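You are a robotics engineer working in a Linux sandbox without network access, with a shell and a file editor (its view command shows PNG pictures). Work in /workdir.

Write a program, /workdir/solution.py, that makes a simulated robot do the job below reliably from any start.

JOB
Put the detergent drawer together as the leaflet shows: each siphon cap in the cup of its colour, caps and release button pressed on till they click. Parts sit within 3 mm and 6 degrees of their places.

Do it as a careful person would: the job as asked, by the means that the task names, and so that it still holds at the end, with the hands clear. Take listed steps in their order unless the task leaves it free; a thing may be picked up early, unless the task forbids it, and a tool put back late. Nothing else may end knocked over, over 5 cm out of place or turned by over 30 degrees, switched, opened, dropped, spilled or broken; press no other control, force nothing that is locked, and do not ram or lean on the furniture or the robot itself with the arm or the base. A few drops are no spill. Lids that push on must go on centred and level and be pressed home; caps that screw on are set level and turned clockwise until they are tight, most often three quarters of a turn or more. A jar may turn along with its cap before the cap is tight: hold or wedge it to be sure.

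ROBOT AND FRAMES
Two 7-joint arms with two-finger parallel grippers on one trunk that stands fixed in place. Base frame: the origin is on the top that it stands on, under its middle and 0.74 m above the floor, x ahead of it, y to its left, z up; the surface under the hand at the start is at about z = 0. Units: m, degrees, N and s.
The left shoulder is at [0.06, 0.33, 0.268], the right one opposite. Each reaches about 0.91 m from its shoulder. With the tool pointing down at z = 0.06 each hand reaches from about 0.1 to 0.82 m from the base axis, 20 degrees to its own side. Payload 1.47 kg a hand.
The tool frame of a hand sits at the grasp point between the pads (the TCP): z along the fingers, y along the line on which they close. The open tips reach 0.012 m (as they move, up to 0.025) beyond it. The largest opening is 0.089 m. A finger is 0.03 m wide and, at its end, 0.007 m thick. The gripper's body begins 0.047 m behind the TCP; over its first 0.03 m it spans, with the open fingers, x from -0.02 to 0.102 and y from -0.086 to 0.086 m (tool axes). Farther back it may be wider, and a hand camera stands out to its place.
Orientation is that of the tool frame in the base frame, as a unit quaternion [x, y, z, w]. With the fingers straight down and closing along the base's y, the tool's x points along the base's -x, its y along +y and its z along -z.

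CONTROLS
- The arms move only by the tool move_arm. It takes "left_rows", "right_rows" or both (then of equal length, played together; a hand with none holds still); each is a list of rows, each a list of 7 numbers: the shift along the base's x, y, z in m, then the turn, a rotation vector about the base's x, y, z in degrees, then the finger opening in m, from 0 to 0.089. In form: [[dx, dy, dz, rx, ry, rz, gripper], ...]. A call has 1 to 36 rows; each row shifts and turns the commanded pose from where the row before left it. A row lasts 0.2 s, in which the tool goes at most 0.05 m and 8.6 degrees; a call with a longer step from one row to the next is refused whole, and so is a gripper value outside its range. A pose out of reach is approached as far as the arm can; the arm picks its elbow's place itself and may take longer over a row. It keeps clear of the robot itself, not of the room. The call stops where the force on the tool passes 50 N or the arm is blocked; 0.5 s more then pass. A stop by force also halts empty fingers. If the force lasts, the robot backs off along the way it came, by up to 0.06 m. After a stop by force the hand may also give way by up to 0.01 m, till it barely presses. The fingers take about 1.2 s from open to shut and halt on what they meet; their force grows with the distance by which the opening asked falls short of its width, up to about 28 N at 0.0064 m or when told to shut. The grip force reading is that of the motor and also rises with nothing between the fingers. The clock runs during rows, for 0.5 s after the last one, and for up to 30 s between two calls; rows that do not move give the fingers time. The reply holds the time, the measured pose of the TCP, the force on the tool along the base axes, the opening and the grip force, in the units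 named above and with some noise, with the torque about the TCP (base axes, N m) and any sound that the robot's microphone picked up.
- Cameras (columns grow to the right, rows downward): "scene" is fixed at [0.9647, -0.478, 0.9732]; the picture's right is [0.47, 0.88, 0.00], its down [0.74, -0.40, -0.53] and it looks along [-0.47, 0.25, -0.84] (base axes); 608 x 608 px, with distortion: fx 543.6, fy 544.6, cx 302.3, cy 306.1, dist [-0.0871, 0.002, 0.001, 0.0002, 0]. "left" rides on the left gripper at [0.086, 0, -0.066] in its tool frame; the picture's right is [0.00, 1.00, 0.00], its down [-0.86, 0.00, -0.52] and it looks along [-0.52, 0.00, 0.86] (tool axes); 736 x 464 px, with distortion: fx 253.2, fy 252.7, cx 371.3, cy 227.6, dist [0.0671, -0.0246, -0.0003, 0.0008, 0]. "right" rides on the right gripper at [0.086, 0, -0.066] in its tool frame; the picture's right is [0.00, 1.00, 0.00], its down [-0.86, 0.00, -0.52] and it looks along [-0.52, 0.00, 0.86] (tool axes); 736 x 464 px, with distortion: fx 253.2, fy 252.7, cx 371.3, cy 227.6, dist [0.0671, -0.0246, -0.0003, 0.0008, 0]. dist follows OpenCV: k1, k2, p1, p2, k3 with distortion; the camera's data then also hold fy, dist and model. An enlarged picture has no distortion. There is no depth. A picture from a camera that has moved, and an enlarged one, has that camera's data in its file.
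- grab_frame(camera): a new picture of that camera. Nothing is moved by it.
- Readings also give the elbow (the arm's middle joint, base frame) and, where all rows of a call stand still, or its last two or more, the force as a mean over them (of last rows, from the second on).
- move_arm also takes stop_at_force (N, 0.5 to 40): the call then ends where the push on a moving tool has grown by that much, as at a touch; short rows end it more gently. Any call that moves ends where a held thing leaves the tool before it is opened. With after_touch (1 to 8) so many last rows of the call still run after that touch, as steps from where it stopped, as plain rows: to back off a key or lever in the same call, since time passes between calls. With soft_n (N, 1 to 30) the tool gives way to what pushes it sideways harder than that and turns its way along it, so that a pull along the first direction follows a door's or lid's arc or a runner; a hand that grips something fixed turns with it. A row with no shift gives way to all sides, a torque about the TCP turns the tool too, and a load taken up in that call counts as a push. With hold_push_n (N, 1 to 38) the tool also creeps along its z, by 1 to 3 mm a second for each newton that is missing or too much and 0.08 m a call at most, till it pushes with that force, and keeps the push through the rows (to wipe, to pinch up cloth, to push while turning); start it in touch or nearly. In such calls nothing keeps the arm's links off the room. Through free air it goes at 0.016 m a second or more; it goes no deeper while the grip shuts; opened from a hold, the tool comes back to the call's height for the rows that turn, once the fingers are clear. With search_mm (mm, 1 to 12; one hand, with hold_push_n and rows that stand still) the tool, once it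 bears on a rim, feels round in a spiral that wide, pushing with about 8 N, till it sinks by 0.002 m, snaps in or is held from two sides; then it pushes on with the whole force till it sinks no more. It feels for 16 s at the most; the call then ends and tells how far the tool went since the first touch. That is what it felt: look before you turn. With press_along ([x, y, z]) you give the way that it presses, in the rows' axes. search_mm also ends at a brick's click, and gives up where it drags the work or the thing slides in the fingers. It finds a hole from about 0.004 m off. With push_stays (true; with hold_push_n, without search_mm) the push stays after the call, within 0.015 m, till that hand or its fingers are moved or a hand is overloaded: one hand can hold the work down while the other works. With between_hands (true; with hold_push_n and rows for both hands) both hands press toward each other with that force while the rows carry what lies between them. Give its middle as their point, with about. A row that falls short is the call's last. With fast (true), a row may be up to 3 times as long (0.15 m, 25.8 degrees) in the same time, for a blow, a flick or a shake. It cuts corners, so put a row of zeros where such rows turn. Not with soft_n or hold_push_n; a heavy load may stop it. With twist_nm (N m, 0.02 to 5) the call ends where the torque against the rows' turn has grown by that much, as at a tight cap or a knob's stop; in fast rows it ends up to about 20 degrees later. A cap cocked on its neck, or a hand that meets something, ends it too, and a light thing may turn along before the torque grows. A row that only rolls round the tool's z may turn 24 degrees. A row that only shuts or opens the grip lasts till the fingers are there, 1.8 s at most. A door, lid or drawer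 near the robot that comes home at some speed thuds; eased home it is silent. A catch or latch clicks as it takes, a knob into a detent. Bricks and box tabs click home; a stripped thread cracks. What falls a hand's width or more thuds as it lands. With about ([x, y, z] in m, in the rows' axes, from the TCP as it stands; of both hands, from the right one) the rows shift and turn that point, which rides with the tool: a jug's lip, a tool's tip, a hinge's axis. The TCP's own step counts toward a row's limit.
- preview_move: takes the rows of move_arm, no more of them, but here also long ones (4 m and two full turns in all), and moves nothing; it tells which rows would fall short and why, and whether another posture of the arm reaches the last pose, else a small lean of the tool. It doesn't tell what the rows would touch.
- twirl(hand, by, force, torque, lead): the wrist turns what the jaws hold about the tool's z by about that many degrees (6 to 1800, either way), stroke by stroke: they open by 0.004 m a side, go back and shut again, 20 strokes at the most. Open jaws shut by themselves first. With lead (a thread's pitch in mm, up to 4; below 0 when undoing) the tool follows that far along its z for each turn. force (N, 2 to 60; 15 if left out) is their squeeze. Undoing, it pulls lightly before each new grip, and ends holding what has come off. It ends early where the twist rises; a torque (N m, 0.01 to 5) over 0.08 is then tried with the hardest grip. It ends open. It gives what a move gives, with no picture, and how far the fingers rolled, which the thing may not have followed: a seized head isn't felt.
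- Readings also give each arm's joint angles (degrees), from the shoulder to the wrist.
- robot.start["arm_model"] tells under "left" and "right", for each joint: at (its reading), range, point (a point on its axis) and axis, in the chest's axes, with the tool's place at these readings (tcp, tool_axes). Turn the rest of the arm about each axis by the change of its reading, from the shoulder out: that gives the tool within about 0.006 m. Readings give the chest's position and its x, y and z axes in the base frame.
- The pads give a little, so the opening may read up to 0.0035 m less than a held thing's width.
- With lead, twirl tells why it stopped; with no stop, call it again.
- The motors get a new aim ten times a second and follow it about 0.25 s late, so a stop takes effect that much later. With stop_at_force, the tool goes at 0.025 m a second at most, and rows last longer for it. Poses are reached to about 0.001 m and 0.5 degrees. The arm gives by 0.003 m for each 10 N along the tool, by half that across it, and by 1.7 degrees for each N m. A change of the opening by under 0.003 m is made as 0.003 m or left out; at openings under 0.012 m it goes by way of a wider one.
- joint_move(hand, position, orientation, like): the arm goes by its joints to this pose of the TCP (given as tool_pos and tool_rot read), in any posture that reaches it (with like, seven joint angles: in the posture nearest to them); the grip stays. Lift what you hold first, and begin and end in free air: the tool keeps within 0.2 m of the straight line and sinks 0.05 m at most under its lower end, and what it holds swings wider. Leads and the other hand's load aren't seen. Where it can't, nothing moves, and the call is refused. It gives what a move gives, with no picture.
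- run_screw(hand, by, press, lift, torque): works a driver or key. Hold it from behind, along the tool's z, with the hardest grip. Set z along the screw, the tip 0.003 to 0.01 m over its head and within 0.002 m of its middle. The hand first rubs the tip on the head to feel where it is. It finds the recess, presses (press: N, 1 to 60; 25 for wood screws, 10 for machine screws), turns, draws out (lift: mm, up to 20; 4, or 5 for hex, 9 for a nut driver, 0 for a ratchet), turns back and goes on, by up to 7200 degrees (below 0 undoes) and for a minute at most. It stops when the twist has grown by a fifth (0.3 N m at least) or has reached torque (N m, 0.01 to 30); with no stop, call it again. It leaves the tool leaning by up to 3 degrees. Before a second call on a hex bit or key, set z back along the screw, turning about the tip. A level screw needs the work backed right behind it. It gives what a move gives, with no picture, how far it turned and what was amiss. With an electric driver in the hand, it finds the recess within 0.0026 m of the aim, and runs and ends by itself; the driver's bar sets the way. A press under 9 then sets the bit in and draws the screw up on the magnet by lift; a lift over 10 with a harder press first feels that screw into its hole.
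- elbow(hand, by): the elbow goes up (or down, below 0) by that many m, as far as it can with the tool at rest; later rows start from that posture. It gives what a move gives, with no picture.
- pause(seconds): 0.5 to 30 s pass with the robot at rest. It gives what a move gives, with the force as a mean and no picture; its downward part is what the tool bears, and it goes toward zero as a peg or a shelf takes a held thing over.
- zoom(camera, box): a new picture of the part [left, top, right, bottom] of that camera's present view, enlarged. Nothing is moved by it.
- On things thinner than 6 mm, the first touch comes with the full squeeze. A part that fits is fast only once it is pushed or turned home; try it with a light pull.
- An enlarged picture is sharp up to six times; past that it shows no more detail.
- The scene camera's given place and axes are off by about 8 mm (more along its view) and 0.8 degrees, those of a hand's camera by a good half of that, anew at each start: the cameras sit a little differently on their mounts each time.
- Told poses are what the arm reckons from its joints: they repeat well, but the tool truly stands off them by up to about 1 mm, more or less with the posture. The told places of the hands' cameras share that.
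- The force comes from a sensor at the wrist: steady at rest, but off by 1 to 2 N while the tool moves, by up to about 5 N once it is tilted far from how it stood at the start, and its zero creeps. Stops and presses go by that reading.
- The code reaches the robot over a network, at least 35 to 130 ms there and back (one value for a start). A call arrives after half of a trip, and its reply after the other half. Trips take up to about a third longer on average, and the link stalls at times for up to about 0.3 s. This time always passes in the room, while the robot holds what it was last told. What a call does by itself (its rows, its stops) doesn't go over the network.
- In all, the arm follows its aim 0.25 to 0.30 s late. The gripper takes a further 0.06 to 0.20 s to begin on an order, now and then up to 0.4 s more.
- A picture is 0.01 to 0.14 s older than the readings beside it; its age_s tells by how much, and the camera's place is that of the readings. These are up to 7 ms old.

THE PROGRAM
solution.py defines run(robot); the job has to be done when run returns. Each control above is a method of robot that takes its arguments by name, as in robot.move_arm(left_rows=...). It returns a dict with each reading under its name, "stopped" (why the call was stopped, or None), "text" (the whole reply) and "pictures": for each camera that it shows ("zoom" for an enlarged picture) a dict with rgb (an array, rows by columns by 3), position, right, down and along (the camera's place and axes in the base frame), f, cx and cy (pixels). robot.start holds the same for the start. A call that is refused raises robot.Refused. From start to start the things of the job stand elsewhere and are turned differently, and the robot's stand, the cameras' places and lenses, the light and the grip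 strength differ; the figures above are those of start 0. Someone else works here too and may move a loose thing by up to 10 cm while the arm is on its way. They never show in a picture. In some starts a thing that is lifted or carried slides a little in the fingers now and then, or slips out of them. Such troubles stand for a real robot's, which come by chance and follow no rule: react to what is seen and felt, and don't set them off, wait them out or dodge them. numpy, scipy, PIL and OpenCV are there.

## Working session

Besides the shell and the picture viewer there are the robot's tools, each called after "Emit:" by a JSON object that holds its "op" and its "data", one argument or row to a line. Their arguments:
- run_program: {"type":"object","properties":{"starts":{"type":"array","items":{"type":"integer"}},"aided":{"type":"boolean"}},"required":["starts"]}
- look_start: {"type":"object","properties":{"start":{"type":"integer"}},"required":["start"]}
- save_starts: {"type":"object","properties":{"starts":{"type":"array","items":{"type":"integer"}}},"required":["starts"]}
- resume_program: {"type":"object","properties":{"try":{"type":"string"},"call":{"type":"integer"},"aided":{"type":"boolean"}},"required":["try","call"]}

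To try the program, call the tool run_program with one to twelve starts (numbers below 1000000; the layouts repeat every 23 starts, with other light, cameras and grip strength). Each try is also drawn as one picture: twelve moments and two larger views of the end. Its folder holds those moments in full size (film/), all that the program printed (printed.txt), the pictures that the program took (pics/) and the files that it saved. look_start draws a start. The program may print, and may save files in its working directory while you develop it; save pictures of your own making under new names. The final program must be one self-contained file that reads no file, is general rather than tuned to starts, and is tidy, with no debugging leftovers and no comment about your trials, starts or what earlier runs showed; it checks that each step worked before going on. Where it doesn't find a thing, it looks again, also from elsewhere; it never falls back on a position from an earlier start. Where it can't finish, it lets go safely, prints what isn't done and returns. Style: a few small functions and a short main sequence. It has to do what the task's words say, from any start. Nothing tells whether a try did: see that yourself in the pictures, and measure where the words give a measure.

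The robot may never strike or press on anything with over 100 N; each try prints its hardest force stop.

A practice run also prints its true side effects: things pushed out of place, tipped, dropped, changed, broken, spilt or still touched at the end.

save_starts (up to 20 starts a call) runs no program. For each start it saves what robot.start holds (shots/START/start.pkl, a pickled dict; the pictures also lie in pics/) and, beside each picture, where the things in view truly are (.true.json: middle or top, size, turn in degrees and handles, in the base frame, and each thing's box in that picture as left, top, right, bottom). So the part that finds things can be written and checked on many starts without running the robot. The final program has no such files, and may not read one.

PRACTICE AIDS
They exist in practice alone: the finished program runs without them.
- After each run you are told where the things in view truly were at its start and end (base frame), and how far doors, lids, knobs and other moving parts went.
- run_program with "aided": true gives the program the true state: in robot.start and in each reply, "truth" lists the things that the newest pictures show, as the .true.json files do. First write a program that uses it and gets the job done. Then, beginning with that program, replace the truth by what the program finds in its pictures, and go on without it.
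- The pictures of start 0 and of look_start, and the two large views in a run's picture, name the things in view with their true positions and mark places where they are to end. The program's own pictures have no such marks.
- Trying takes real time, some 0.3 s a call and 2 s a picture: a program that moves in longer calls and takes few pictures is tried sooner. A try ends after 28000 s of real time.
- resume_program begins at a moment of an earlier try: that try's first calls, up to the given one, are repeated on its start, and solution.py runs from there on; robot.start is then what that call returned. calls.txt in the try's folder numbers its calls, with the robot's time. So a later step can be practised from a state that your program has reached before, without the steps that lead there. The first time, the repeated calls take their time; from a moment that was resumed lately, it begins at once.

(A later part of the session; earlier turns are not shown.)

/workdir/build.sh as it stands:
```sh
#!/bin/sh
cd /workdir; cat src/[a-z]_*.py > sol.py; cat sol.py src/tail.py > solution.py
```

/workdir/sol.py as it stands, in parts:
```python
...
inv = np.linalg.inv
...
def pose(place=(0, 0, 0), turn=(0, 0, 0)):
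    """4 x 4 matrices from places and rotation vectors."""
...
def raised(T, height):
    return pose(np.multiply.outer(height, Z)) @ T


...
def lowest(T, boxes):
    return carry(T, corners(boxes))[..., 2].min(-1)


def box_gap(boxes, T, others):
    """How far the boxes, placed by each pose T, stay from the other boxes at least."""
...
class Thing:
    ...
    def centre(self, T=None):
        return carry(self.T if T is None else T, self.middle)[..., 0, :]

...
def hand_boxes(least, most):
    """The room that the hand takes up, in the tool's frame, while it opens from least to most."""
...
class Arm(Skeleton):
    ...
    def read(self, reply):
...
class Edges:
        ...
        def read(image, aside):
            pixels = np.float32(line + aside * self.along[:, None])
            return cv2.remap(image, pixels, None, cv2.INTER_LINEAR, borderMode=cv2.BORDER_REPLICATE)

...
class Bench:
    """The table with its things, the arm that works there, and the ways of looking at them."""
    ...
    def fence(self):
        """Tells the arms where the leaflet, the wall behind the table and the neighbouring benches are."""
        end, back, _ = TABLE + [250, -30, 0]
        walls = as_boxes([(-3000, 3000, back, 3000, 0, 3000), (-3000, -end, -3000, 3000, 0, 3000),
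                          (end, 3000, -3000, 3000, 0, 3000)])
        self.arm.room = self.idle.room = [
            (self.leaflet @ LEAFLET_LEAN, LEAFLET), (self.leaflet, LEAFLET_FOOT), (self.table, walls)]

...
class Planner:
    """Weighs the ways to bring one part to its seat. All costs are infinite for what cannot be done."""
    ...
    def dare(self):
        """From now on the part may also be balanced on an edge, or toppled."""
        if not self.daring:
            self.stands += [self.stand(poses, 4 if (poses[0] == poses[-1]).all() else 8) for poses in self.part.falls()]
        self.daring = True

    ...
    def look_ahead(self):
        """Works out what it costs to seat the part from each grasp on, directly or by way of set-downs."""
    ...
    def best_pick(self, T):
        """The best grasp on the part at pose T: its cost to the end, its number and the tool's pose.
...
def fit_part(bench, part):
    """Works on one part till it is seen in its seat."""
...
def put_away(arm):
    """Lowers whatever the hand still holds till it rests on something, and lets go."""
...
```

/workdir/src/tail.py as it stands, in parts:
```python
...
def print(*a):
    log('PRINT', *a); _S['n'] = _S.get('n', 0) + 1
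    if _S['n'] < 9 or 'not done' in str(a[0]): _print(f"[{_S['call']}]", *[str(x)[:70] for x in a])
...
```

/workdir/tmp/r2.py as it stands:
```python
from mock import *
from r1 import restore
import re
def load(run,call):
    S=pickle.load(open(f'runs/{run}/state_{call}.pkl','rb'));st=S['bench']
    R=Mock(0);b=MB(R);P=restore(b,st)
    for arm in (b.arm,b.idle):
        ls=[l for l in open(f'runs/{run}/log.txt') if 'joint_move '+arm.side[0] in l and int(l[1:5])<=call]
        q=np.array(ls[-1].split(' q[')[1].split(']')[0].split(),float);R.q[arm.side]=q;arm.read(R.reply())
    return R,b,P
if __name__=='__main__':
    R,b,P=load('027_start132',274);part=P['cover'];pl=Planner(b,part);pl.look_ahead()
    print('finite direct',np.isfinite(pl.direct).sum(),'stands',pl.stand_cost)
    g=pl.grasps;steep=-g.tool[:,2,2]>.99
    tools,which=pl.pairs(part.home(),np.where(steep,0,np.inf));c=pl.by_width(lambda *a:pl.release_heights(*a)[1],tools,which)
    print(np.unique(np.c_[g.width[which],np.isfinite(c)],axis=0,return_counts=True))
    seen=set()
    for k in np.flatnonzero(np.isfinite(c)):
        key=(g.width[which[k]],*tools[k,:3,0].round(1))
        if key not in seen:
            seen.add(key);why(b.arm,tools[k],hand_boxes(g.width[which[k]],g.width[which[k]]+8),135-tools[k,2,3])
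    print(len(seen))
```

```bash
cd /workdir && cat > tmp/lean.py <<'EOF'
from r2 import *
rng=np.random.default_rng(int(sys.argv[1]))
for call,name in eval(sys.argv[2]):
    R,b,P=load('055_start404',call);b.fence();part=P[name]
    pl=Planner(b,part);pl.look_ahead();dar=Planner(b,part);dar.dare();dar.look_ahead();res=[]
    for k in range(24):
        rest=part.stands[rng.integers(len(part.stands))] if k%2 else part.stands[0]
        a=rng.uniform(8,40);ax=pose(turn=rng.integers(4)*90*Z+rng.normal()*10*Z)[:3,0]
        T=pose(turn=rng.uniform(0,360)*Z)@pose(turn=a*ax)@rest
        T=pose([420,-600,0]-part.centre(T)*[1,1,0]-lowest(T,part.boxes)*Z)@T;part.T=T
        p=pl;cost,n,tool=p.best_pick(T)
        if np.isinf(cost): p=dar;cost,n,tool=p.best_pick(T)
        if np.isinf(cost): res.append(f'NONE(a{a:.0f} z{T[2,:3].round(1)})');continue
        w=p.grasps.width[n];gap=box_gap(hand_boxes(w,min(89,w+8)),inv(T)@raised(tool,np.arange(0,90.)),part.boxes).min()
        res.append(f'{cost:.0f}'+('d' if p is dar else '')+(f'!{gap:.1f}' if gap<0 else ''))
    print(name,' '.join(res),flush=True)
EOF
(timeout 500 python3 tmp/lean.py 1 "[(43,'divider'),(69,'flap'),(91,'blue cup'),(174,'blue cap')]" > tmp/la.txt 2>&1 & timeout 500 python3 tmp/lean.py 2 "[(133,'green cup'),(297,'cover'),(321,'button'),(371,'front')]" > tmp/lb.txt 2>&1; wait); cat tmp/la.txt tmp/lb.txt
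```

```text
divider 34 34 8 7 33 34 35 34 34 34 34 33 34 34 35 6 6 34 34 34 33 34 34 34
flap 41 9 37 41 9 37 40 37 40 40 13 37 10 9 7 41 16 40 41 37 40 37 7!-0.1 37
blue cup 3 19 4 18!-0.0 10!-0.1 4!-0.0 12!-0.0 18!-0.1 5 NONE(a33 z[ 0.8 -0.5 -0.2]) 4!-0.3 17!-0.0 6!-0.1 NONE(a14 z[-0.2 -1.   0. ]) 5!-0.6 NONE(a31 z[-0.9  0.5  0. ]) 4 17 14!-0.2 21!-0.0 4!-0.2 17 3 NONE(a20 z[0.9 0.3 0. ])
blue cap 4!-1.6 18!-1.6 3!-1.4 21 6!-0.0 19!-0.0 4 5 5!-0.1 21 4 12!-1.6 4 18!-0.1 4!-1.3 6 4 5!-1.6 5 4!-1.5 4!-1.6 4!-1.3 4!-0.1 4!-1.7
green cup 6 18 6 NONE(a22 z[ 0.9  0.4 -0.1]) 7!-0.3 26 10!-0.1 17!-0.1 4!-0.1 19 6 17 8 17!-0.1 8 NONE(a33 z[-0.8 -0.5 -0. ]) 5 17!-0.2 7 11!-0.0 15!-0.3 17 4 24!-0.4
cover 11 NONE(a20 z[ 0.3  0.8 -0.5]) 3 16d!-0.2 2 8!-0.3 NONE(a37 z[0.2 0.6 0.8]) NONE(a39 z[-0.2  0.3 -0.9]) 2 NONE(a34 z[ 0.6 -0.7 -0.5]) 13 7!-0.2 3!-0.0 2 2 NONE(a12 z[ 0.2 -0.8 -0.5]) 11 NONE(a11 z[-0.  -0.7 -0.7]) 11 NONE(a20 z[ 0.1  0.3 -0.9]) 5 NONE(a16 z[ 0.  -0.7 -0.7]) 12 NONE(a24 z[ 0.1 -0.4 -0.9])
button 5!-2.0 5 NONE(a31 z[0.5 0.1 0.9]) 4 4 21!-1.4 4 21 4!-1.6 27!-1.5 4!-1.7 38!-1.9 11 13 4!-2.7 9!-1.9 5 24!-0.1 4!-1.8 29 4!-1.6 22!-1.8 5!-1.9 NONE(a29 z[0.9 0.1 0.5])
front 19 24d!-0.1 6 20!-0.1 5 19 19 24 14 29!-0.1 19 NONE(a28 z[ 0.1 -0.5 -0.9]) 6 14 15!-0.1 26 5 NONE(a18 z[-0.1  0.3 -0.9]) 6 6 19 6 14 29!-0.1
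```

```bash
cd /workdir && cat > tmp/resume.py <<'EOF'
def _resume(robot):
    S = pickle.load(open('/workdir/runs/055_start404/state_91.pkl', 'rb')); st = S['bench']
    now = robot.start
    robot.start = dict(now); robot.start['pictures'] = pickle.load(open('/workdir/shots/0/start.pkl', 'rb'))['pictures']
    b = Bench(robot)
    if st['side'] != b.arm.side: b.arm, b.idle = b.idle, b.arm
    vars(b).update(st['bench']); vars(b.arm).update(st['arm']); vars(b.idle).update(st['idle']); P = {t.name: t for t in b.things}
    for n, (v, r) in st['things'].items(): vars(P[n]).update(v); P[n].riders = [P[x] for x in r]
    _S['drawer'] = b.drawer
    arm, cup = b.arm, P['blue cup']
    arm.read(now); b.idle.read(now); arm.opening = 89
    cup.T = pose([520, -400, 0]); cup.known, cup.astray = False, True
    try: fit_part(b, cup)
    except Setback as e: print('not done', e)
    put_away(arm)
EOF
./build.sh
```

```text
(no output)
```

Emit:
{"op": "resume_program", "data": {
  "try": "054_start404",
  "call": 135,
  "aided": true
}}

```text
start 404: the program ran to its end; ended at 338 s after 52 calls; force stops 0; side effects: none; picture: runs/056_start404/film.png
truly, at the start (base frame, m): detergent drawer middle [0.382, -0.265, 0.023], turned -124.0 degrees; drawer divider middle [0.485, -0.437, 0.036], turned -15.0 degrees; liquid flap middle [0.474, -0.479, 0.035], turned 75.0 degrees; softener cup middle [0.158, -0.268, 0.016], turned -27.0 degrees; bleach cup middle [0.673, -0.513, 0.016], turned 165.0 degrees; cup cover middle [0.213, 0.034, 0.009], turned 135.0 degrees; drawer front middle [0.152, -0.118, 0.029], turned 16.0 degrees; blue siphon cap middle [0.31, -0.082, 0.008], turned 33.0 degrees; green siphon cap middle [0.582, -0.608, 0.008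], turned -49.0 degrees; release button middle [0.358, -0.123, 0.009], turned -11.0 degrees; leaflet middle [0.503, -0.019, 0.133], turned -51.0 degrees; slotted block middle [0.48, -0.458, 0.01], turned -15.0 degrees
truly, at the end (base frame, m): detergent drawer middle [0.383, -0.264, 0.023], turned -123.0 degrees; drawer divider middle [0.381, -0.268, 0.032], turned 57.0 degrees; liquid flap middle [0.334, -0.285, 0.031], turned 56.0 degrees; softener cup middle [0.432, -0.243, 0.02], turned -123.0 degrees; bleach cup middle [0.673, -0.513, 0.016], turned 165.0 degrees; cup cover middle [0.213, 0.034, 0.009], turned 135.0 degrees; drawer front middle [0.152, -0.118, 0.029], turned 16.0 degrees; blue siphon cap middle [0.31, -0.082, 0.008], turned 33.0 degrees; green siphon cap middle [0.582, -0.608, 0.008], turned -49.0 degrees; release button middle [0.358, -0.123, 0.009], turned -11.0 degrees; leaflet middle [0.503, -0.019, 0.133], turned -51.0 degrees; slotted block middle [0.48, -0.458, 0.01], turned -15.0 degrees
[14] blue cup: it has slipped out of the fingers
clock 337.8 calls 52 pics 18 cpu 50 wall 875
```

```bash
cd /workdir; rm tmp/resume.py; W=190 tmp/lg 056_start404 | grep -v -E "rivals|zoom" | cut -c1-190 | head -90
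```

```text
[0 0 514] FIT_PART blue cup
[0 0 515] RUMMAGE blue cup [520. -400. 18.]
[0 0 515] FACE [520. -400. 18.] 142.8 44.9
[1 213 519] joint_move r dq0.6 q[-9 4 1 124 0 52 -53] -> p [521.8 -400.5 160.5] F [0.2 -0.2 -0.3] w88.8 g0.1 
[2 213 521] FACE [520. -400. 18.] 142.8 164.9
[3 217 527] joint_move r dq3.0 q[-12 4 4 124 0 52 -143] -> p [522.1 -400.1 161.3] F [0.3 -0.2 -0.1] w88.8 g0.1 
[4 217 529] FACE [520. -400. 18.] 142.8 284.9
[5 224 541] joint_move r dq4.7 q[-4 4 -5 124 1 52 81] -> p [522. -400.4 161.3] F [0.2 -0.1 -0.4] w88.8 g0.0 
[6 224 563] UNEARTH [1, 2, 3] cpu19 blue cup q0.95 e1442 c[504. -398. 26.7] yaw77.1 z[0.07, 0.27, 0.96] ERR[-2. 0. -0.3] yaw77.0 tilt16
[6 224 563] PICK_UP
[6 224 563] APPROACH
[7 245 599] joint_move r dq0.8 q[1 6 -4 126 -20 53 113] -> p [504.1 -403.2 135.] F [0.4 -0.2 -0.4] w88.8 g0.0 
[7 245 599] LOOK blue cup
[7 245 599] IDENTIFY ['blue cup'] [504. -398. 26.7]
[8 245 601] fit blue cup q0.95 e430 c[503.8 -397.9 27.] yaw77.1 z[0.07, 0.27, 0.96] d[-0.2 0.1 0.3] r[0. 0.1 -0.] ERR[-2.2 0.1 -0.] yaw77.0 tilt16
[8 245 601] fit blue cup q0.95 e430 c[503.8 -397.9 27.] yaw77.1 z[0.07, 0.27, 0.96] d[-0.2 0.1 0.3] r[0. 0.1 -0.] ERR[-2.2 0.1 -0.] yaw77.0 tilt16
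[10 247 605] mv r n5 d[0.4 -0.8 -44.4] r[0. 0. -0.2] o16.0 -> p [504.9 -404.3 90.6] F [0.3 -0.1 0.1] w15.9 g0.0 
[11 247 606] fit blue cup q0.97 e328 c[504.1 -398. 27.] yaw77.1 z[0.07, 0.27, 0.96] d[0.2 -0.1 -0.] r[0.1 0. -0.] ERR[-1.9 -0. -0.] yaw77.0 tilt16
[12 250 612] mv r n11 d[-0.3 0.4 -40.] r[0. -0. 0.4] o16.0 saf=5 -> p [504.8 -404.3 50.7] F [0.3 -0.2 -0.2] w15.9 g0.1 
[13 252 616] mv r n1 d[0. 0. 0.] o0.0 -> p [505. -404.3 50.9] F [0.5 -0.2 0.] w8.1 g28.3 
[14 253 621] mv r n7 d[0. 0. 89.7] o0.0 -> p [505. -404.4 140.3] F [-0.1 -0.1 -0.5] w0.0 g23.0 stopped in row 7 (right hand): the held thing left the tool
[14 253 621] PRINT blue cup: it has slipped out of the fingers
[14 253 621] RECOVER
[15 255 624] mv r n1 d[0. 0. 0.] o8.0 -> p [505.2 -404.6 139.8] F [0.3 0. -0.2] w8.1 g0.0 
[16 257 628] mv r n1 d[0. 0. 0.] o89.0 -> p [505.3 -404.5 140.4] F [0.1 -0.1 -0.3] w88.8 g0.1 
[16 257 628] RUMMAGE blue cup [504.5 -398.5 18.]
[16 257 628] FACE [504.5 -398.5 18.] 142.8 -102.7
[17 259 633] joint_move r dq5.8 q[-3 1 -6 127 0 52 81] -> p [506.3 -398.6 161.1] F [0.5 -0.1 -0.4] w88.8 g0.2 
[18 259 636] FACE [504.5 -398.5 18.] 142.8 17.3
[19 262 643] joint_move r dq4.7 q[-4 1 -5 127 0 52 -9] -> p [506.3 -398.9 160.7] F [0.1 0. -0.3] w88.8 g0.0 
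[20 262 646] FACE [504.5 -398.5 18.] 142.8 137.3
[21 267 655] joint_move r dq3.3 q[-6 1 -3 127 0 51 -144] -> p [506.1 -399.3 161.2] F [0.2 -0.2 -0.2] w88.8 g0.1 
[22 267 677] UNEARTH [6, 7, 8] cpu20 blue cup q0.97 e1423 c[508.8 -388.9 20.4] yaw77.1 z[0.03, 0.1, 0.99] ERR[-1.2 0.1 0.4] yaw77.0 tilt6
[22 267 678] PICK_UP
[22 267 678] APPROACH
[23 290 719] joint_move r dq1.6 q[-3 5 -4 128 -7 49 -79] -> p [507.2 -405.3 135.] F [0.5 0.1 -0.1] w88.8 g0.1 
[23 290 720] LOOK blue cup
[23 290 720] IDENTIFY ['blue cup'] [508.8 -388.9 20.4]
[24 290 722] fit blue cup q0.96 e464 c[508.6 -389.1 20.] yaw77.0 z[0.03, 0.1, 0.99] d[-0.2 -0.2 -0.4] r[-0.1 0. -0.1] ERR[-1.4 -0.1 -0.] yaw77.0 tilt6
[24 290 722] fit blue cup q0.96 e464 c[508.6 -389.1 20.] yaw77.0 z[0.03, 0.1, 0.99] d[-0.2 -0.2 -0.4] r[-0. 0. -0.1] ERR[-1.4 -0.1 -0.] yaw77.0 tilt6
[26 292 726] mv r n6 d[-0.2 -0.4 -59.9] r[-0.1 0. -0.] o16.0 -> p [506.4 -405.3 75.3] F [0.5 0. -0.3] w15.6 g0.1 
[27 292 728] fit blue cup q0.95 e418 c[508.7 -389. 19.8] yaw77.0 z[0.03, 0.1, 0.99] d[0.1 0.1 -0.2] r[-0.2 -0. -0.] ERR[-1.3 0. -0.2] yaw77.0 tilt6
[28 295 735] mv r n9 d[0.6 0.2 -32.3] r[-0.3 -0. -0.] o16.0 saf=5 -> p [508.1 -405.3 42.6] F [0.3 -0.2 -0.2] w15.6 g0.0 
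[29 296 740] mv r n1 d[0. 0. 0.] o0.0 -> p [508.2 -405.3 42.7] F [0.5 -0.2 0.] w8.1 g27.9 
[30 298 747] mv r n7 d[0. 0. 91.1] o0.0 -> p [508.4 -404.9 133.7] F [0.4 -0.2 -0.4] w8.1 g27.9 
[31 298 749] fit blue cup q0.92 e333 c[510. -389.1 110.7] yaw77.5 z[0.03, 0.1, 0.99] d[-0.1 -0.2 0.3] r[0.3 -0.1 0.5] ERR[-2. -0.1 -0.3] yaw77.0 tilt6
[31 298 749] fit blue cup q0.94 e353 c[510. -389.1 110.7] yaw77.5 z[0.03, 0.1, 0.99] d[-0.1 -0.2 4.3] r[0.3 -0. 0.4] ERR[-2. -0.1 -0.3] yaw77.0 tilt6
[31 298 749] fit blue cup q0.94 e348 c[510. -389.1 110.7] yaw77.5 z[0.03, 0.1, 0.99] d[-0.1 -0.2 0.3] r[0.3 -0.1 0.5] ERR[-2. -0.1 -0.3] yaw77.0 tilt6
[31 298 749] fit blue cup q0.95 e351 c[510. -389.1 110.7] yaw77.5 z[0.03, 0.1, 0.99] d[-0.1 -0.2 0.3] r[0.3 -0.1 0.5] ERR[-2. -0.1 -0.3] yaw77.0 tilt6
[31 298 749] grasp w 8.0 cost 2.6 onward 1.5 lean 6.0
[31 298 749] INSERT blue cup
[32 304 769] joint_move r dq7.6 q[7 -6 7 142 1 44 138] -> p [442.1 -229.1 127.2] F [0.5 -0.2 -0.5] w8.1 g28.3 
[32 304 769] LINE_UP blue cup [0. 0. 60.]
[33 304 772] fit drawer q0.85 e771 c[381.2 -263.9 22.8] yaw-123.0 z[-0.0, 0.0, 1.0] d[0.1 -0. -0.2] r[0. -0.1 0.4] ERR[-1.8 0.1 -0.2] yaw-123.0 tilt0
[33 304 772] fit drawer q0.85 e780 c[381.2 -264. 22.8] yaw-123.0 z[-0.0, 0.0, 1.0] d[0.1 -0. -0.2] r[0. -0.1 0.4] ERR[-1.8 0. -0.2] yaw-123.0 tilt0
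[34 304 775] fit blue cup q0.98 e378 c[430.6 -243.4 105.8] yaw-123.1 z[-0.0, 0.0, 1.0] d[-0.1 -0.1 -0.] r[-0.1 0.1 0.] ERR[-1.4 0.6 -0.2] yaw-123.0 tilt0
[35 306 779] mv r n2 d[-0.5 0.7 -25.9] r[0.1 -0. 0.1] o0.0 -> p [441.6 -227.9 102.3] F [0.5 0. -0.5] w8.1 g28.1 
[36 306 781] fit drawer q0.87 e752 c[381. -264.2 22.8] yaw-123.0 z[-0.01, -0.0, 1.0] d[-0.2 -0.3 0.] r[0. -0.1 0.] ERR[-2. -0.2 -0.2] yaw-123.0 tilt0
[36 306 781] fit drawer q0.87 e756 c[381. -264.2 22.8] yaw-123.0 z[-0.0, 0.0, 1.0] d[-0.1 -0.2 0.] ERR[-2. -0.2 -0.2] yaw-123.0 tilt0
[37 306 784] fit blue cup q0.98 e379 c[429.9 -242.6 80.7] yaw-123.1 z[-0.0, 0.0, 1.0] d[0. 0. 0.] ERR[-2.1 0.4 -0.3] yaw-123.0 tilt0
[38 307 787] mv r n1 d[0. -0.4 -0.6] r[0.1 -0.1 0.1] o0.0 -> p [441.5 -228.3 101.1] F [0.7 -0.1 -0.4] w8.1 g28.0 
[38 307 787] LOWER
[39 313 806] mv r n26 d[0. 0. -30.] o0.0 saf=2.5 -> p [441.4 -227.7 70.2] F [0.4 0. -0.4] w8.1 g27.8 
[40 319 825] mv r n26 d[0. 0. -30.] o0.0 saf=2.5 -> p [441.7 -228.2 41.] F [0.6 -0.2 0.4] w8.1 g28.3 stopped in row 26 (right hand): force by as much as was asked; the commanded pose now lie
[41 319 827] fit blue cup q0.89 e266 c[430.1 -242.7 19.5] yaw-123.1 z[-0.0, -0.01, 1.0] d[0.1 0.2 -0.] r[0.5 0.1 0.] ERR[-1.9 0.3 -0.5] yaw-123.0 tilt0
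[41 319 827] fit blue cup q0.88 e263 c[430.1 -242.7 19.5] yaw-123.1 z[-0.0, -0.0, 1.0] d[0.1 0.2 4.] r[0.4 0. 0.] ERR[-1.9 0.3 -0.5] yaw-123.0 tilt0
[41 319 827] fit blue cup q0.89 e264 c[430.1 -242.7 19.5] yaw-123.1 z[-0.0, -0.0, 1.0] d[0.1 0.2 -0.] r[0.4 -0. -0.] ERR[-1.9 0.3 -0.5] yaw-123.0 tilt0
[41 319 827] fit blue cup q0.88 e260 c[430.1 -242.7 19.5] yaw-123.1 z[-0.0, -0.01, 1.0] d[0.1 0.2 -0.] r[0.5 0.1 0.] ERR[-1.9 0.3 -0.5] yaw-123.0 tilt0
[42 320 831] mv r n1 d[0. 0. 0.] o16.1 -> p [441.6 -228.2 41.] F [0.5 0. 0.] w16.8 g0.0 
[43 322 835] mv r n6 d[0. 0. 74.7] o16.1 -> p [441.8 -228.5 116.3] F [0.6 -0.2 -0.3] w16.8 g0.0 
[44 324 839] mv r n1 d[0. 0. 0.] o89.0 -> p [441.8 -228.5 116.1] F [0.5 -0.2 -0.2] w88.8 g0.1 
[44 324 839] -> True 0.9 [-0.3 -0.1 -0.6]
[44 324 839] LOOK_AT_SEAT blue cup
[45 324 841] fit drawer q0.85 e1036 c[381. -264.4 22.7] yaw-123.1 z[-0.01, -0.0, 1.0] d[0. -0.1 -0.1] r[0. -0. -0.1] ERR[-2. -0.4 -0.3] yaw-123.0 tilt0
[45 324 841] fit drawer q0.86 e1069 c[381. -264.4 22.7] yaw-123.1 z[-0.01, -0.0, 1.0] d[-0. -0.2 -0.1] r[0. -0. -0.1] ERR[-2. -0.4 -0.3] yaw-123.0 tilt0
[46 324 843] fit blue cup q0.79 e268 c[430.1 -242.7 19.2] yaw-123.0 z[-0.01, -0.0, 1.0] d[0.1 0.4 -0.7] r[0.1 -0.1 0.] ERR[-1.9 0.3 -0.8] yaw-123.0 tilt0
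[46 324 843] fit blue cup q0.84 e326 c[429.8 -244.1 21.7] yaw-122.8 z[0.03, 0.01, 1.0] d[-0.3 -1.4 2.2] r[-1.1 1.6 0.3] ERR[-2.2 -1.1 1.7] yaw-123.0 tilt0
[46 324 843] fit blue cup q0.81 e183 c[431.2 -238.9 12.5] yaw-123.8 z[-0.08, -0.08, 0.99] d[1.1 3.8 -7.] r[4.4 -4.6 -0.8] ERR[-0.8 4.1 -7.5] yaw-123.0 tilt0
[46 324 843] -> True 3.8 [0.9 0.3 1.8]
[46 324 843] PRESS blue cup
[47 327 849] mv r n1 d[0. 0. 0.] o0.0 -> p [441.8 -228.5 116.1] F [0.5 -0.2 -0.2] w0.0 g23.2 
[48 328 851] joint_move r dq0.2 q[13 -9 0 144 0 45 136] -> p [432.1 -243.4 135.5] F [0.4 0.1 0.1] w0.0 g22.7 
[49 332 860] mv r n12 d[-0.2 -0.2 -95.9] r[-0.2 0.1 0.1] o0.0 -> p [432.6 -243.7 39.8] F [0.5 -0.2 0.] w0.0 g22.7 
[50 334 867] mv r n18 d[0. 0. -28.] o0.0 saf=10 -> p [432.8 -243.4 32.4] F [0.8 0.2 0.7] w0.0 g22.5 stopped in row 9 (right hand): force by as much as was asked; the commanded pose now lies 
[51 336 871] mv r n6 d[0. 0. 82.6] o0.0 -> p [431.5 -243.8 115.4] F [0.7 -0.4 -0.3] w0.0 g22.7 
[52 338 875] mv r n1 d[0. 0. 0.] o89.0 -> p [432. -243.7 115.3] F [0.6 -0.2 -0.1] w88.8 g0.1 
[52 338 875] -> True
[52 338 875] RECOVER
```

```bash
cd /workdir && ./build.sh && cp sol.py solution.py && cp sol.py sol_clean_057.py && awk 'length>120' solution.py; ls tmp/resume.py tmp/drops.txt 2>&1; diff sol_clean_054.py solution.py
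```

```text
ls: cannot access 'tmp/resume.py': No such file or directory
ls: cannot access 'tmp/drops.txt': No such file or directory
1568c1568,1569
<         return sum(self.by_width(self.touch_cost, into_part @ raised(tools, height), which) for height in (9, 20, 35))
---
>         return sum(self.by_width(self.touch_cost, into_part @ raised(tools, height), which)
>                    for height in (3, 6, 9, 12, 15, 19, 24, 30, 37))
1828,1832c1829,1834
<     if not arm.move(tool, 20, stop_at_force=TOUCH) and norm(difference(arm.T, tool)[0]) > 3.5:
<         raise Setback('the hand met something on its way down')
<     arm.open_to(0)
<     if not -4 < arm.width - width < 2.5 or arm.width < .6:
<         raise Setback('the fingers missed it')
---
>     down = arm.move(tool, 20, stop_at_force=TOUCH) or norm(difference(arm.T, tool)[0]) < 3.5
>     if down:
>         arm.open_to(0)
>     if not (down and max(.6, width - 4) < arm.width < width + 2.5):
>         planner.shun(number, 2.5)
>         raise Setback('the fingers missed it' if down else 'the hand met something on its way down')
```

Emit:
{"op": "run_program", "data": {
  "starts": [412,413,414,415,416,417,418,419,420,421,422,423]
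}}

```text
start 412: the program ran to its end; ended at 1112 s after 671 calls; force stops 0; side effects: none; picture: runs/057_start412/film.png
truly, at the start (base frame, m): detergent drawer middle [0.255, -0.415, 0.023], turned 115.0 degrees; drawer divider middle [0.606, -0.471, 0.036], turned -55.0 degrees; liquid flap middle [0.57, -0.496, 0.035], turned 35.0 degrees; softener cup middle [0.517, -0.564, 0.016], turned -18.0 degrees; bleach cup middle [0.461, -0.299, 0.016], turned -64.0 degrees; cup cover middle [0.014, -0.216, 0.009], turned -132.0 degrees; drawer front middle [0.271, -0.095, 0.029], turned 171.0 degrees; blue siphon cap middle [0.07, -0.442, 0.008], turned 125.0 degrees; green siphon cap middle [0.505, -0.742, 0.008], turned -43.0 degrees; release button middle [0.172, -0.241, 0.009], turned -8.0 degrees; leaflet middle [0.543, -0.101, 0.133], turned -47.0 degrees
truly, at the end (base frame, m): detergent drawer middle [0.255, -0.412, 0.023], turned 114.0 degrees; drawer divider middle [0.253, -0.409, 0.032], turned 114.0 degrees; liquid flap middle [0.264, -0.36, 0.031], turned 115.0 degrees; softener cup middle [0.246, -0.465, 0.02], turned 114.0 degrees; bleach cup middle [0.217, -0.399, 0.02], turned 114.0 degrees; cup cover middle [0.234, -0.437, 0.045], turned 114.0 degrees; drawer front middle [0.3, -0.512, 0.03], turned 114.0 degrees; blue siphon cap middle [0.256, -0.487, 0.03], turned -94.0 degrees; green siphon cap middle [0.211, -0.387, 0.03], turned -68.0 degrees; release button middle [0.194, -0.352, 0.039], turned -122.0 degrees; slotted block middle [0.588, -0.484, 0.01], turned -55.0 degrees
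blue cup: it is not where it was
cover: it has slipped out of the fingers
cover: it has slipped out of the fingers
front: it has slipped out of the fingers
front: it has slipped out of the fingers
front: it has slipped out of the fingers

start 413: the program ran to its end; ended at 649 s after 427 calls; force stops 0; side effects: none; picture: runs/057_start413/film.png
truly, at the start (base frame, m): detergent drawer middle [0.362, 0.304, 0.023], turned -40.0 degrees; drawer divider middle [0.212, 0.022, 0.036], turned -135.0 degrees; liquid flap middle [0.181, 0.053, 0.035], turned -45.0 degrees; softener cup middle [0.146, 0.238, 0.016], turned 36.0 degrees; bleach cup middle [0.041, 0.197, 0.016], turned -121.0 degrees; cup cover middle [0.374, 0.539, 0.009], turned -174.0 degrees; drawer front middle [0.705, 0.454, 0.029], turned 67.0 degrees; blue siphon cap middle [0.538, 0.381, 0.008], turned 111.0 degrees; green siphon cap middle [0.313, 0.142, 0.008], turned -144.0 degrees; release button middle [0.491, 0.581, 0.009], turned 161.0 degrees; leaflet middle [0.606, 0.096, 0.133], turned -139.0 degrees; slotted block middle [0.196, 0.037, 0.01], turned -135.0 degrees
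truly, at the end (base frame, m): detergent drawer middle [0.368, 0.304, 0.023], turned -40.0 degrees; drawer divider middle [0.37, 0.302, 0.032], turned -40.0 degrees; liquid flap middle [0.383, 0.253, 0.031], turned -40.0 degrees; softener cup middle [0.353, 0.355, 0.02], turned -40.0 degrees; bleach cup middle [0.408, 0.308, 0.02], turned -40.0 degrees; cup cover middle [0.376, 0.336, 0.045], turned -40.0 degrees; drawer front middle [0.283, 0.374, 0.03], turned -40.0 degrees; blue siphon cap middle [0.334, 0.371, 0.03], turned 129.0 degrees; green siphon cap middle [0.418, 0.3, 0.03], turned -88.0 degrees; release button middle [0.449, 0.277, 0.039], turned 143.0 degrees; cordless toothbrush middle [-0.38, -0.497, 0.143], turned -135.0 degrees; slotted block middle [0.195, 0.039, 0.01], turned -135.0 degrees; leaflet middle [0.606, 0.096, 0.133], turned -139.0 degrees; cordless flosser middle [-0.444, -0.56, 0.141], turned -135.0 degrees

start 414: the program ran to its end; ended at 544 s after 356 calls; force stops 0; side effects: none; picture: runs/057_start414/film.png
truly, at the start (base frame, m): detergent drawer middle [0.374, -0.256, 0.023], turned -160.0 degrees; drawer divider middle [0.076, -0.129, 0.036], turned 101.0 degrees; liquid flap middle [0.119, -0.121, 0.035], turned -169.0 degrees; softener cup middle [0.229, -0.048, 0.016], turned -107.0 degrees; bleach cup middle [0.269, 0.113, 0.016], turned -151.0 degrees; cup cover middle [0.686, -0.34, 0.009], turned 152.0 degrees; drawer front middle [0.659, -0.594, 0.029], turned 128.0 degrees; blue siphon cap middle [0.637, -0.44, 0.008], turned 111.0 degrees; green siphon cap middle [0.226, -0.346, 0.008], turned -61.0 degrees; release button middle [0.459, -0.484, 0.009], turned -163.0 degrees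; leaflet middle [0.249, -0.566, 0.133], turned 139.0 degrees; slotted block middle [0.098, -0.125, 0.01], turned 101.0 degrees
truly, at the end (base frame, m): detergent drawer middle [0.378, -0.255, 0.023], turned -161.0 degrees; drawer divider middle [0.374, -0.256, 0.032], turned 19.0 degrees; liquid flap middle [0.327, -0.242, 0.031], turned -161.0 degrees; softener cup middle [0.43, -0.268, 0.02], turned -161.0 degrees; bleach cup middle [0.362, -0.291, 0.02], turned -160.0 degrees; cup cover middle [0.402, -0.278, 0.045], turned -161.0 degrees; drawer front middle [0.482, -0.218, 0.03], turned -161.0 degrees; blue siphon cap middle [0.453, -0.26, 0.03], turned 109.0 degrees; green siphon cap middle [0.35, -0.296, 0.03], turned 36.0 degrees; release button middle [0.313, -0.311, 0.039], turned 68.0 degrees; slotted block middle [0.097, -0.125, 0.01], turned 101.0 degrees; leaflet middle [0.249, -0.566, 0.133], turned 139.0 degrees

start 415: the program ran to its end; ended at 830 s after 500 calls; force stops 0; side effects: none; picture: runs/057_start415/film.png
truly, at the start (base frame, m): detergent drawer middle [0.331, 0.354, 0.023], turned 135.0 degrees; drawer divider middle [0.25, 0.097, 0.036], turned -133.0 degrees; liquid flap middle [0.218, 0.127, 0.035], turned -43.0 degrees; softener cup middle [0.276, -0.012, 0.016], turned 54.0 degrees; bleach cup middle [0.407, 0.178, 0.016], turned -135.0 degrees; cup cover middle [0.467, 0.538, 0.009], turned 42.0 degrees; drawer front middle [0.539, 0.44, 0.029], turned -46.0 degrees; blue siphon cap middle [0.292, 0.221, 0.008], turned 167.0 degrees; green siphon cap middle [0.032, 0.16, 0.008], turned 82.0 degrees; release button middle [0.438, 0.234, 0.009], turned -33.0 degrees; leaflet middle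 [0.633, 0.183, 0.133], turned -132.0 degrees; slotted block middle [0.234, 0.112, 0.01], turned -133.0 degrees
truly, at the end (base frame, m): detergent drawer middle [0.335, 0.353, 0.023], turned 135.0 degrees; drawer divider middle [0.333, 0.355, 0.032], turned -45.0 degrees; liquid flap middle [0.326, 0.405, 0.031], turned -45.0 degrees; softener cup middle [0.345, 0.301, 0.02], turned 135.0 degrees; bleach cup middle [0.295, 0.352, 0.02], turned 135.0 degrees; cup cover middle [0.324, 0.322, 0.045], turned 135.0 degrees; drawer front middle [0.413, 0.275, 0.03], turned 135.0 degrees; blue siphon cap middle [0.362, 0.284, 0.03], turned -50.0 degrees; green siphon cap middle [0.286, 0.361, 0.03], turned 42.0 degrees; release button middle [0.257, 0.388, 0.039], turned 32.0 degrees; slotted block middle [0.233, 0.113, 0.01], turned -134.0 degrees; leaflet middle [0.633, 0.183, 0.133], turned -132.0 degrees
green cup: it has slipped out of the fingers
green cup: it is not where it was
green cup: it has slipped out of the fingers

start 416: the program ran to its end; ended at 696 s after 443 calls; force stops 0; side effects: none; picture: runs/057_start416/film.png
truly, at the start (base frame, m): detergent drawer middle [0.333, -0.172, 0.023], turned -54.0 degrees; drawer divider middle [0.435, -0.386, 0.036], turned -50.0 degrees; liquid flap middle [0.401, -0.414, 0.035], turned 40.0 degrees; softener cup middle [0.351, -0.506, 0.016], turned -62.0 degrees; bleach cup middle [0.287, -0.317, 0.016], turned -87.0 degrees; cup cover middle [0.104, -0.187, 0.009], turned 72.0 degrees; drawer front middle [0.185, 0.098, 0.029], turned -90.0 degrees; blue siphon cap middle [0.182, -0.331, 0.008], turned -9.0 degrees; green siphon cap middle [0.491, -0.308, 0.008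], turned -89.0 degrees; release button middle [0.184, -0.061, 0.009], turned 72.0 degrees; leaflet middle [0.534, -0.026, 0.133], turned -53.0 degrees; slotted block middle [0.418, -0.4, 0.01], turned -50.0 degrees
truly, at the end (base frame, m): detergent drawer middle [0.334, -0.169, 0.023], turned -53.0 degrees; drawer divider middle [0.336, -0.172, 0.032], turned -53.0 degrees; liquid flap middle [0.335, -0.222, 0.031], turned 127.0 degrees; softener cup middle [0.331, -0.115, 0.02], turned -53.0 degrees; bleach cup middle [0.374, -0.174, 0.02], turned -54.0 degrees; cup cover middle [0.349, -0.14, 0.045], turned -54.0 degrees; drawer front middle [0.268, -0.08, 0.03], turned -53.0 degrees; blue siphon cap middle [0.317, -0.096, 0.03], turned 57.0 degrees; green siphon cap middle [0.382, -0.184, 0.03], turned -19.0 degrees; release button middle [0.406, -0.214, 0.039], turned 66.0 degrees; leaflet middle [0.534, -0.026, 0.133], turned -53.0 degrees; slotted block middle [0.418, -0.4, 0.01], turned -50.0 degrees
blue cap: it has slipped out of the fingers
cover: it has slipped out of the fingers

start 417: the program ran to its end; ended at 629 s after 395 calls; force stops 0; side effects: none; picture: runs/057_start417/film.png
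truly, at the start (base frame, m): detergent drawer middle [0.286, 0.342, 0.023], turned -102.0 degrees; drawer divider middle [0.163, -0.067, 0.036], turned -172.0 degrees; liquid flap middle [0.157, -0.023, 0.035], turned -82.0 degrees; softener cup middle [0.055, 0.177, 0.016], turned 107.0 degrees; bleach cup middle [0.344, 0.12, 0.016], turned -141.0 degrees; cup cover middle [0.39, 0.493, 0.009], turned -47.0 degrees; drawer front middle [0.574, 0.352, 0.029], turned -55.0 degrees; blue siphon cap middle [0.494, 0.383, 0.008], turned -13.0 degrees; green siphon cap middle [0.146, 0.124, 0.008], turned -178.0 degrees; release button middle [0.52, 0.449, 0.009], turned -49.0 degrees; leaflet middle [0.6, 0.158, 0.133], turned -138.0 degrees; slotted block middle [0.16, -0.045, 0.01], turned -172.0 degrees
truly, at the end (base frame, m): detergent drawer middle [0.294, 0.345, 0.023], turned -101.0 degrees; drawer divider middle [0.293, 0.342, 0.032], turned -101.0 degrees; liquid flap middle [0.257, 0.308, 0.031], turned -102.0 degrees; softener cup middle [0.332, 0.383, 0.02], turned -101.0 degrees; bleach cup middle [0.318, 0.313, 0.02], turned -101.0 degrees; cup cover middle [0.326, 0.354, 0.045], turned -102.0 degrees; drawer front middle [0.316, 0.454, 0.03], turned -101.0 degrees; blue siphon cap middle [0.336, 0.407, 0.03], turned 89.0 degrees; green siphon cap middle [0.315, 0.3, 0.03], turned -89.0 degrees; release button middle [0.31, 0.262, 0.039], turned -49.0 degrees; leaflet middle [0.6, 0.158, 0.133], turned -138.0 degrees; cordless toothbrush middle [-0.451, -0.568, 0.143], turned -135.0 degrees
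blue cup: it has slipped out of the fingers

start 418: the program ran to its end; ended at 738 s after 467 calls; force stops 0; side effects: none; picture: runs/057_start418/film.png
truly, at the start (base frame, m): detergent drawer middle [0.269, -0.5, 0.023], turned -11.0 degrees; drawer divider middle [0.654, -0.412, 0.036], turned -34.0 degrees; liquid flap middle [0.629, -0.449, 0.035], turned 56.0 degrees; softener cup middle [0.441, -0.671, 0.016], turned 180.0 degrees; bleach cup middle [0.56, -0.77, 0.016], turned 77.0 degrees; cup cover middle [0.151, -0.226, 0.009], turned -42.0 degrees; drawer front middle [0.001, -0.135, 0.029], turned -61.0 degrees; blue siphon cap middle [0.403, -0.335, 0.008], turned 76.0 degrees; green siphon cap middle [0.518, -0.373, 0.008], turned -73.0 degrees; release button middle [0.202, -0.122, 0.009], turned 136.0 degrees; leaflet middle [0.433, -0.068, 0.133], turned -58.0 degrees; slotted block middle [0.642, -0.431, 0.01], turned -34.0 degrees
truly, at the end (base frame, m): detergent drawer middle [0.271, -0.502, 0.023], turned -12.0 degrees; drawer divider middle [0.274, -0.503, 0.032], turned -12.0 degrees; liquid flap middle [0.307, -0.54, 0.031], turned -12.0 degrees; softener cup middle [0.234, -0.464, 0.02], turned -12.0 degrees; bleach cup middle [0.304, -0.479, 0.02], turned -12.0 degrees; cup cover middle [0.263, -0.47, 0.045], turned -12.0 degrees; drawer front middle [0.163, -0.478, 0.03], turned -12.0 degrees; blue siphon cap middle [0.21, -0.459, 0.03], turned -60.0 degrees; green siphon cap middle [0.317, -0.482, 0.03], turned 36.0 degrees; release button middle [0.355, -0.488, 0.039], turned -46.0 degrees
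green cap: it has slipped out of the fingers

start 419: the program ran to its end; ended at 583 s after 370 calls; force stops 0; side effects: none; picture: runs/057_start419/film.png
truly, at the start (base frame, m): detergent drawer middle [0.323, -0.374, 0.023], turned -121.0 degrees; drawer divider middle [0.619, -0.425, 0.036], turned -50.0 degrees; liquid flap middle [0.586, -0.453, 0.035], turned 40.0 degrees; softener cup middle [0.346, -0.627, 0.016], turned -52.0 degrees; bleach cup middle [0.493, -0.605, 0.016], turned -120.0 degrees; cup cover middle [0.357, -0.15, 0.009], turned -59.0 degrees; drawer front middle [0.14, -0.09, 0.029], turned -159.0 degrees; blue siphon cap middle [0.151, -0.23, 0.008], turned 11.0 degrees; green siphon cap middle [0.493, -0.7, 0.008], turned 34.0 degrees; release button middle [0.221, -0.283, 0.009], turned -60.0 degrees; leaflet middle [0.564, -0.071, 0.133], turned -45.0 degrees; slotted block middle [0.603, -0.439, 0.01], turned -50.0 degrees
truly, at the end (base frame, m): detergent drawer middle [0.328, -0.376, 0.023], turned -121.0 degrees; drawer divider middle [0.326, -0.379, 0.032], turned -121.0 degrees; liquid flap middle [0.28, -0.399, 0.031], turned 59.0 degrees; softener cup middle [0.376, -0.354, 0.02], turned -121.0 degrees; bleach cup middle [0.339, -0.415, 0.02], turned -121.0 degrees; cup cover middle [0.361, -0.38, 0.045], turned -121.0 degrees; drawer front middle [0.385, -0.282, 0.03], turned -121.0 degrees; blue siphon cap middle [0.388, -0.333, 0.03], turned -58.0 degrees; green siphon cap middle [0.333, -0.426, 0.03], turned 3.0 degrees; release button middle [0.314, -0.461, 0.039], turned -166.0 degrees; leaflet middle [0.564, -0.071, 0.133], turned -45.0 degrees; slotted block middle [0.603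, -0.439, 0.01], turned -49.0 degrees

start 420: the program ran to its end; ended at 632 s after 418 calls; force stops 0; side effects: none; picture: runs/057_start420/film.png
truly, at the start (base frame, m): detergent drawer middle [0.251, 0.232, 0.023], turned -1.0 degrees; drawer divider middle [0.257, 0.039, 0.036], turned -103.0 degrees; liquid flap middle [0.214, 0.049, 0.035], turned -13.0 degrees; softener cup middle [0.122, -0.026, 0.016], turned 117.0 degrees; bleach cup middle [0.198, -0.189, 0.016], turned 34.0 degrees; cup cover middle [0.229, 0.516, 0.009], turned 99.0 degrees; drawer front middle [0.382, 0.574, 0.029], turned -59.0 degrees; blue siphon cap middle [0.314, 0.374, 0.008], turned 157.0 degrees; green siphon cap middle [0.334, 0.089, 0.008], turned -42.0 degrees; release button middle [0.082, 0.614, 0.009], turned 150.0 degrees; leaflet middle [0.563, 0.284, 0.133], turned -77.0 degrees; slotted block middle [0.236, 0.044, 0.01], turned -103.0 degrees
truly, at the end (base frame, m): detergent drawer middle [0.254, 0.232, 0.023], turned -1.0 degrees; drawer divider middle [0.258, 0.232, 0.032], turned -1.0 degrees; liquid flap middle [0.298, 0.202, 0.031], turned -1.0 degrees; softener cup middle [0.21, 0.261, 0.02], turned 0.0 degrees; bleach cup middle [0.282, 0.261, 0.02], turned -1.0 degrees; cup cover middle [0.24, 0.261, 0.045], turned -1.0 degrees; drawer front middle [0.144, 0.233, 0.03], turned -1.0 degrees; blue siphon cap middle [0.186, 0.262, 0.03], turned 44.0 degrees; green siphon cap middle [0.295, 0.26, 0.03], turned 138.0 degrees; release button middle [0.334, 0.262, 0.039], turned -46.0 degrees; slotted block middle [0.235, 0.044, 0.01], turned -103.0 degrees; leaflet middle [0.563, 0.284, 0.133], turned -77.0 degrees

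start 421: the simulator could not run this start; take another

start 422: the program ran to its end; ended at 615 s after 401 calls; force stops 0; side effects: none; picture: runs/057_start422/film.png
truly, at the start (base frame, m): detergent drawer middle [0.225, -0.474, 0.023], turned -53.0 degrees; drawer divider middle [0.492, -0.487, 0.036], turned -53.0 degrees; liquid flap middle [0.457, -0.514, 0.035], turned 37.0 degrees; softener cup middle [0.377, -0.603, 0.016], turned 12.0 degrees; bleach cup middle [0.489, -0.692, 0.016], turned 107.0 degrees; cup cover middle [0.284, -0.274, 0.009], turned -124.0 degrees; drawer front middle [0.151, -0.159, 0.029], turned 118.0 degrees; blue siphon cap middle [0.447, -0.306, 0.008], turned 32.0 degrees; green siphon cap middle [0.404, -0.374, 0.008], turned 111.0 degrees; release button middle [0.375, -0.309, 0.009], turned -155.0 degrees; leaflet middle [0.54, -0.117, 0.133], turned -52.0 degrees
truly, at the end (base frame, m): detergent drawer middle [0.23, -0.476, 0.023], turned -53.0 degrees; drawer divider middle [0.232, -0.479, 0.032], turned -53.0 degrees; liquid flap middle [0.232, -0.529, 0.031], turned -53.0 degrees; softener cup middle [0.228, -0.423, 0.02], turned -53.0 degrees; bleach cup middle [0.271, -0.481, 0.02], turned -53.0 degrees; cup cover middle [0.246, -0.448, 0.045], turned -53.0 degrees; drawer front middle [0.164, -0.388, 0.03], turned -53.0 degrees; blue siphon cap middle [0.213, -0.404, 0.03], turned -96.0 degrees; green siphon cap middle [0.279, -0.491, 0.03], turned 38.0 degrees; release button middle [0.302, -0.521, 0.039], turned -90.0 degrees; slotted block middle [0.474, -0.501, 0.01], turned -53.0 degrees; leaflet middle [0.54, -0.117, 0.133], turned -52.0 degrees
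green cup: it is not where it was

start 423: the program ran to its end; ended at 636 s after 408 calls; force stops 0; side effects: none; picture: runs/057_start423/film.png
truly, at the start (base frame, m): detergent drawer middle [0.332, -0.294, 0.023], turned -43.0 degrees; drawer divider middle [0.637, -0.346, 0.036], turned -45.0 degrees; liquid flap middle [0.606, -0.377, 0.035], turned 45.0 degrees; softener cup middle [0.481, -0.438, 0.016], turned -12.0 degrees; bleach cup middle [0.258, -0.417, 0.016], turned -69.0 degrees; cup cover middle [0.132, -0.193, 0.009], turned -35.0 degrees; drawer front middle [0.155, 0.048, 0.029], turned 53.0 degrees; blue siphon cap middle [0.459, -0.247, 0.008], turned -135.0 degrees; green siphon cap middle [0.342, -0.603, 0.008], turned 89.0 degrees; release button middle [0.201, -0.055, 0.009], turned 42.0 degrees; leaflet middle [0.489, -0.019, 0.133], turned -47.0 degrees; slotted block middle [0.621, -0.361, 0.01], turned -45.0 degrees
truly, at the end (base frame, m): detergent drawer middle [0.334, -0.293, 0.023], turned -43.0 degrees; drawer divider middle [0.337, -0.295, 0.032], turned -43.0 degrees; liquid flap middle [0.346, -0.344, 0.031], turned 137.0 degrees; softener cup middle [0.322, -0.241, 0.02], turned -43.0 degrees; bleach cup middle [0.375, -0.291, 0.02], turned -43.0 degrees; cup cover middle [0.344, -0.262, 0.045], turned -43.0 degrees; drawer front middle [0.254, -0.218, 0.03], turned -43.0 degrees; blue siphon cap middle [0.305, -0.225, 0.03], turned -76.0 degrees; green siphon cap middle [0.384, -0.3, 0.03], turned 28.0 degrees; release button middle [0.414, -0.325, 0.039], turned -83.0 degrees; leaflet middle [0.489, -0.019, 0.133], turned -47.0 degrees; slotted block middle [0.62, -0.362, 0.01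], turned -45.0 degrees
```

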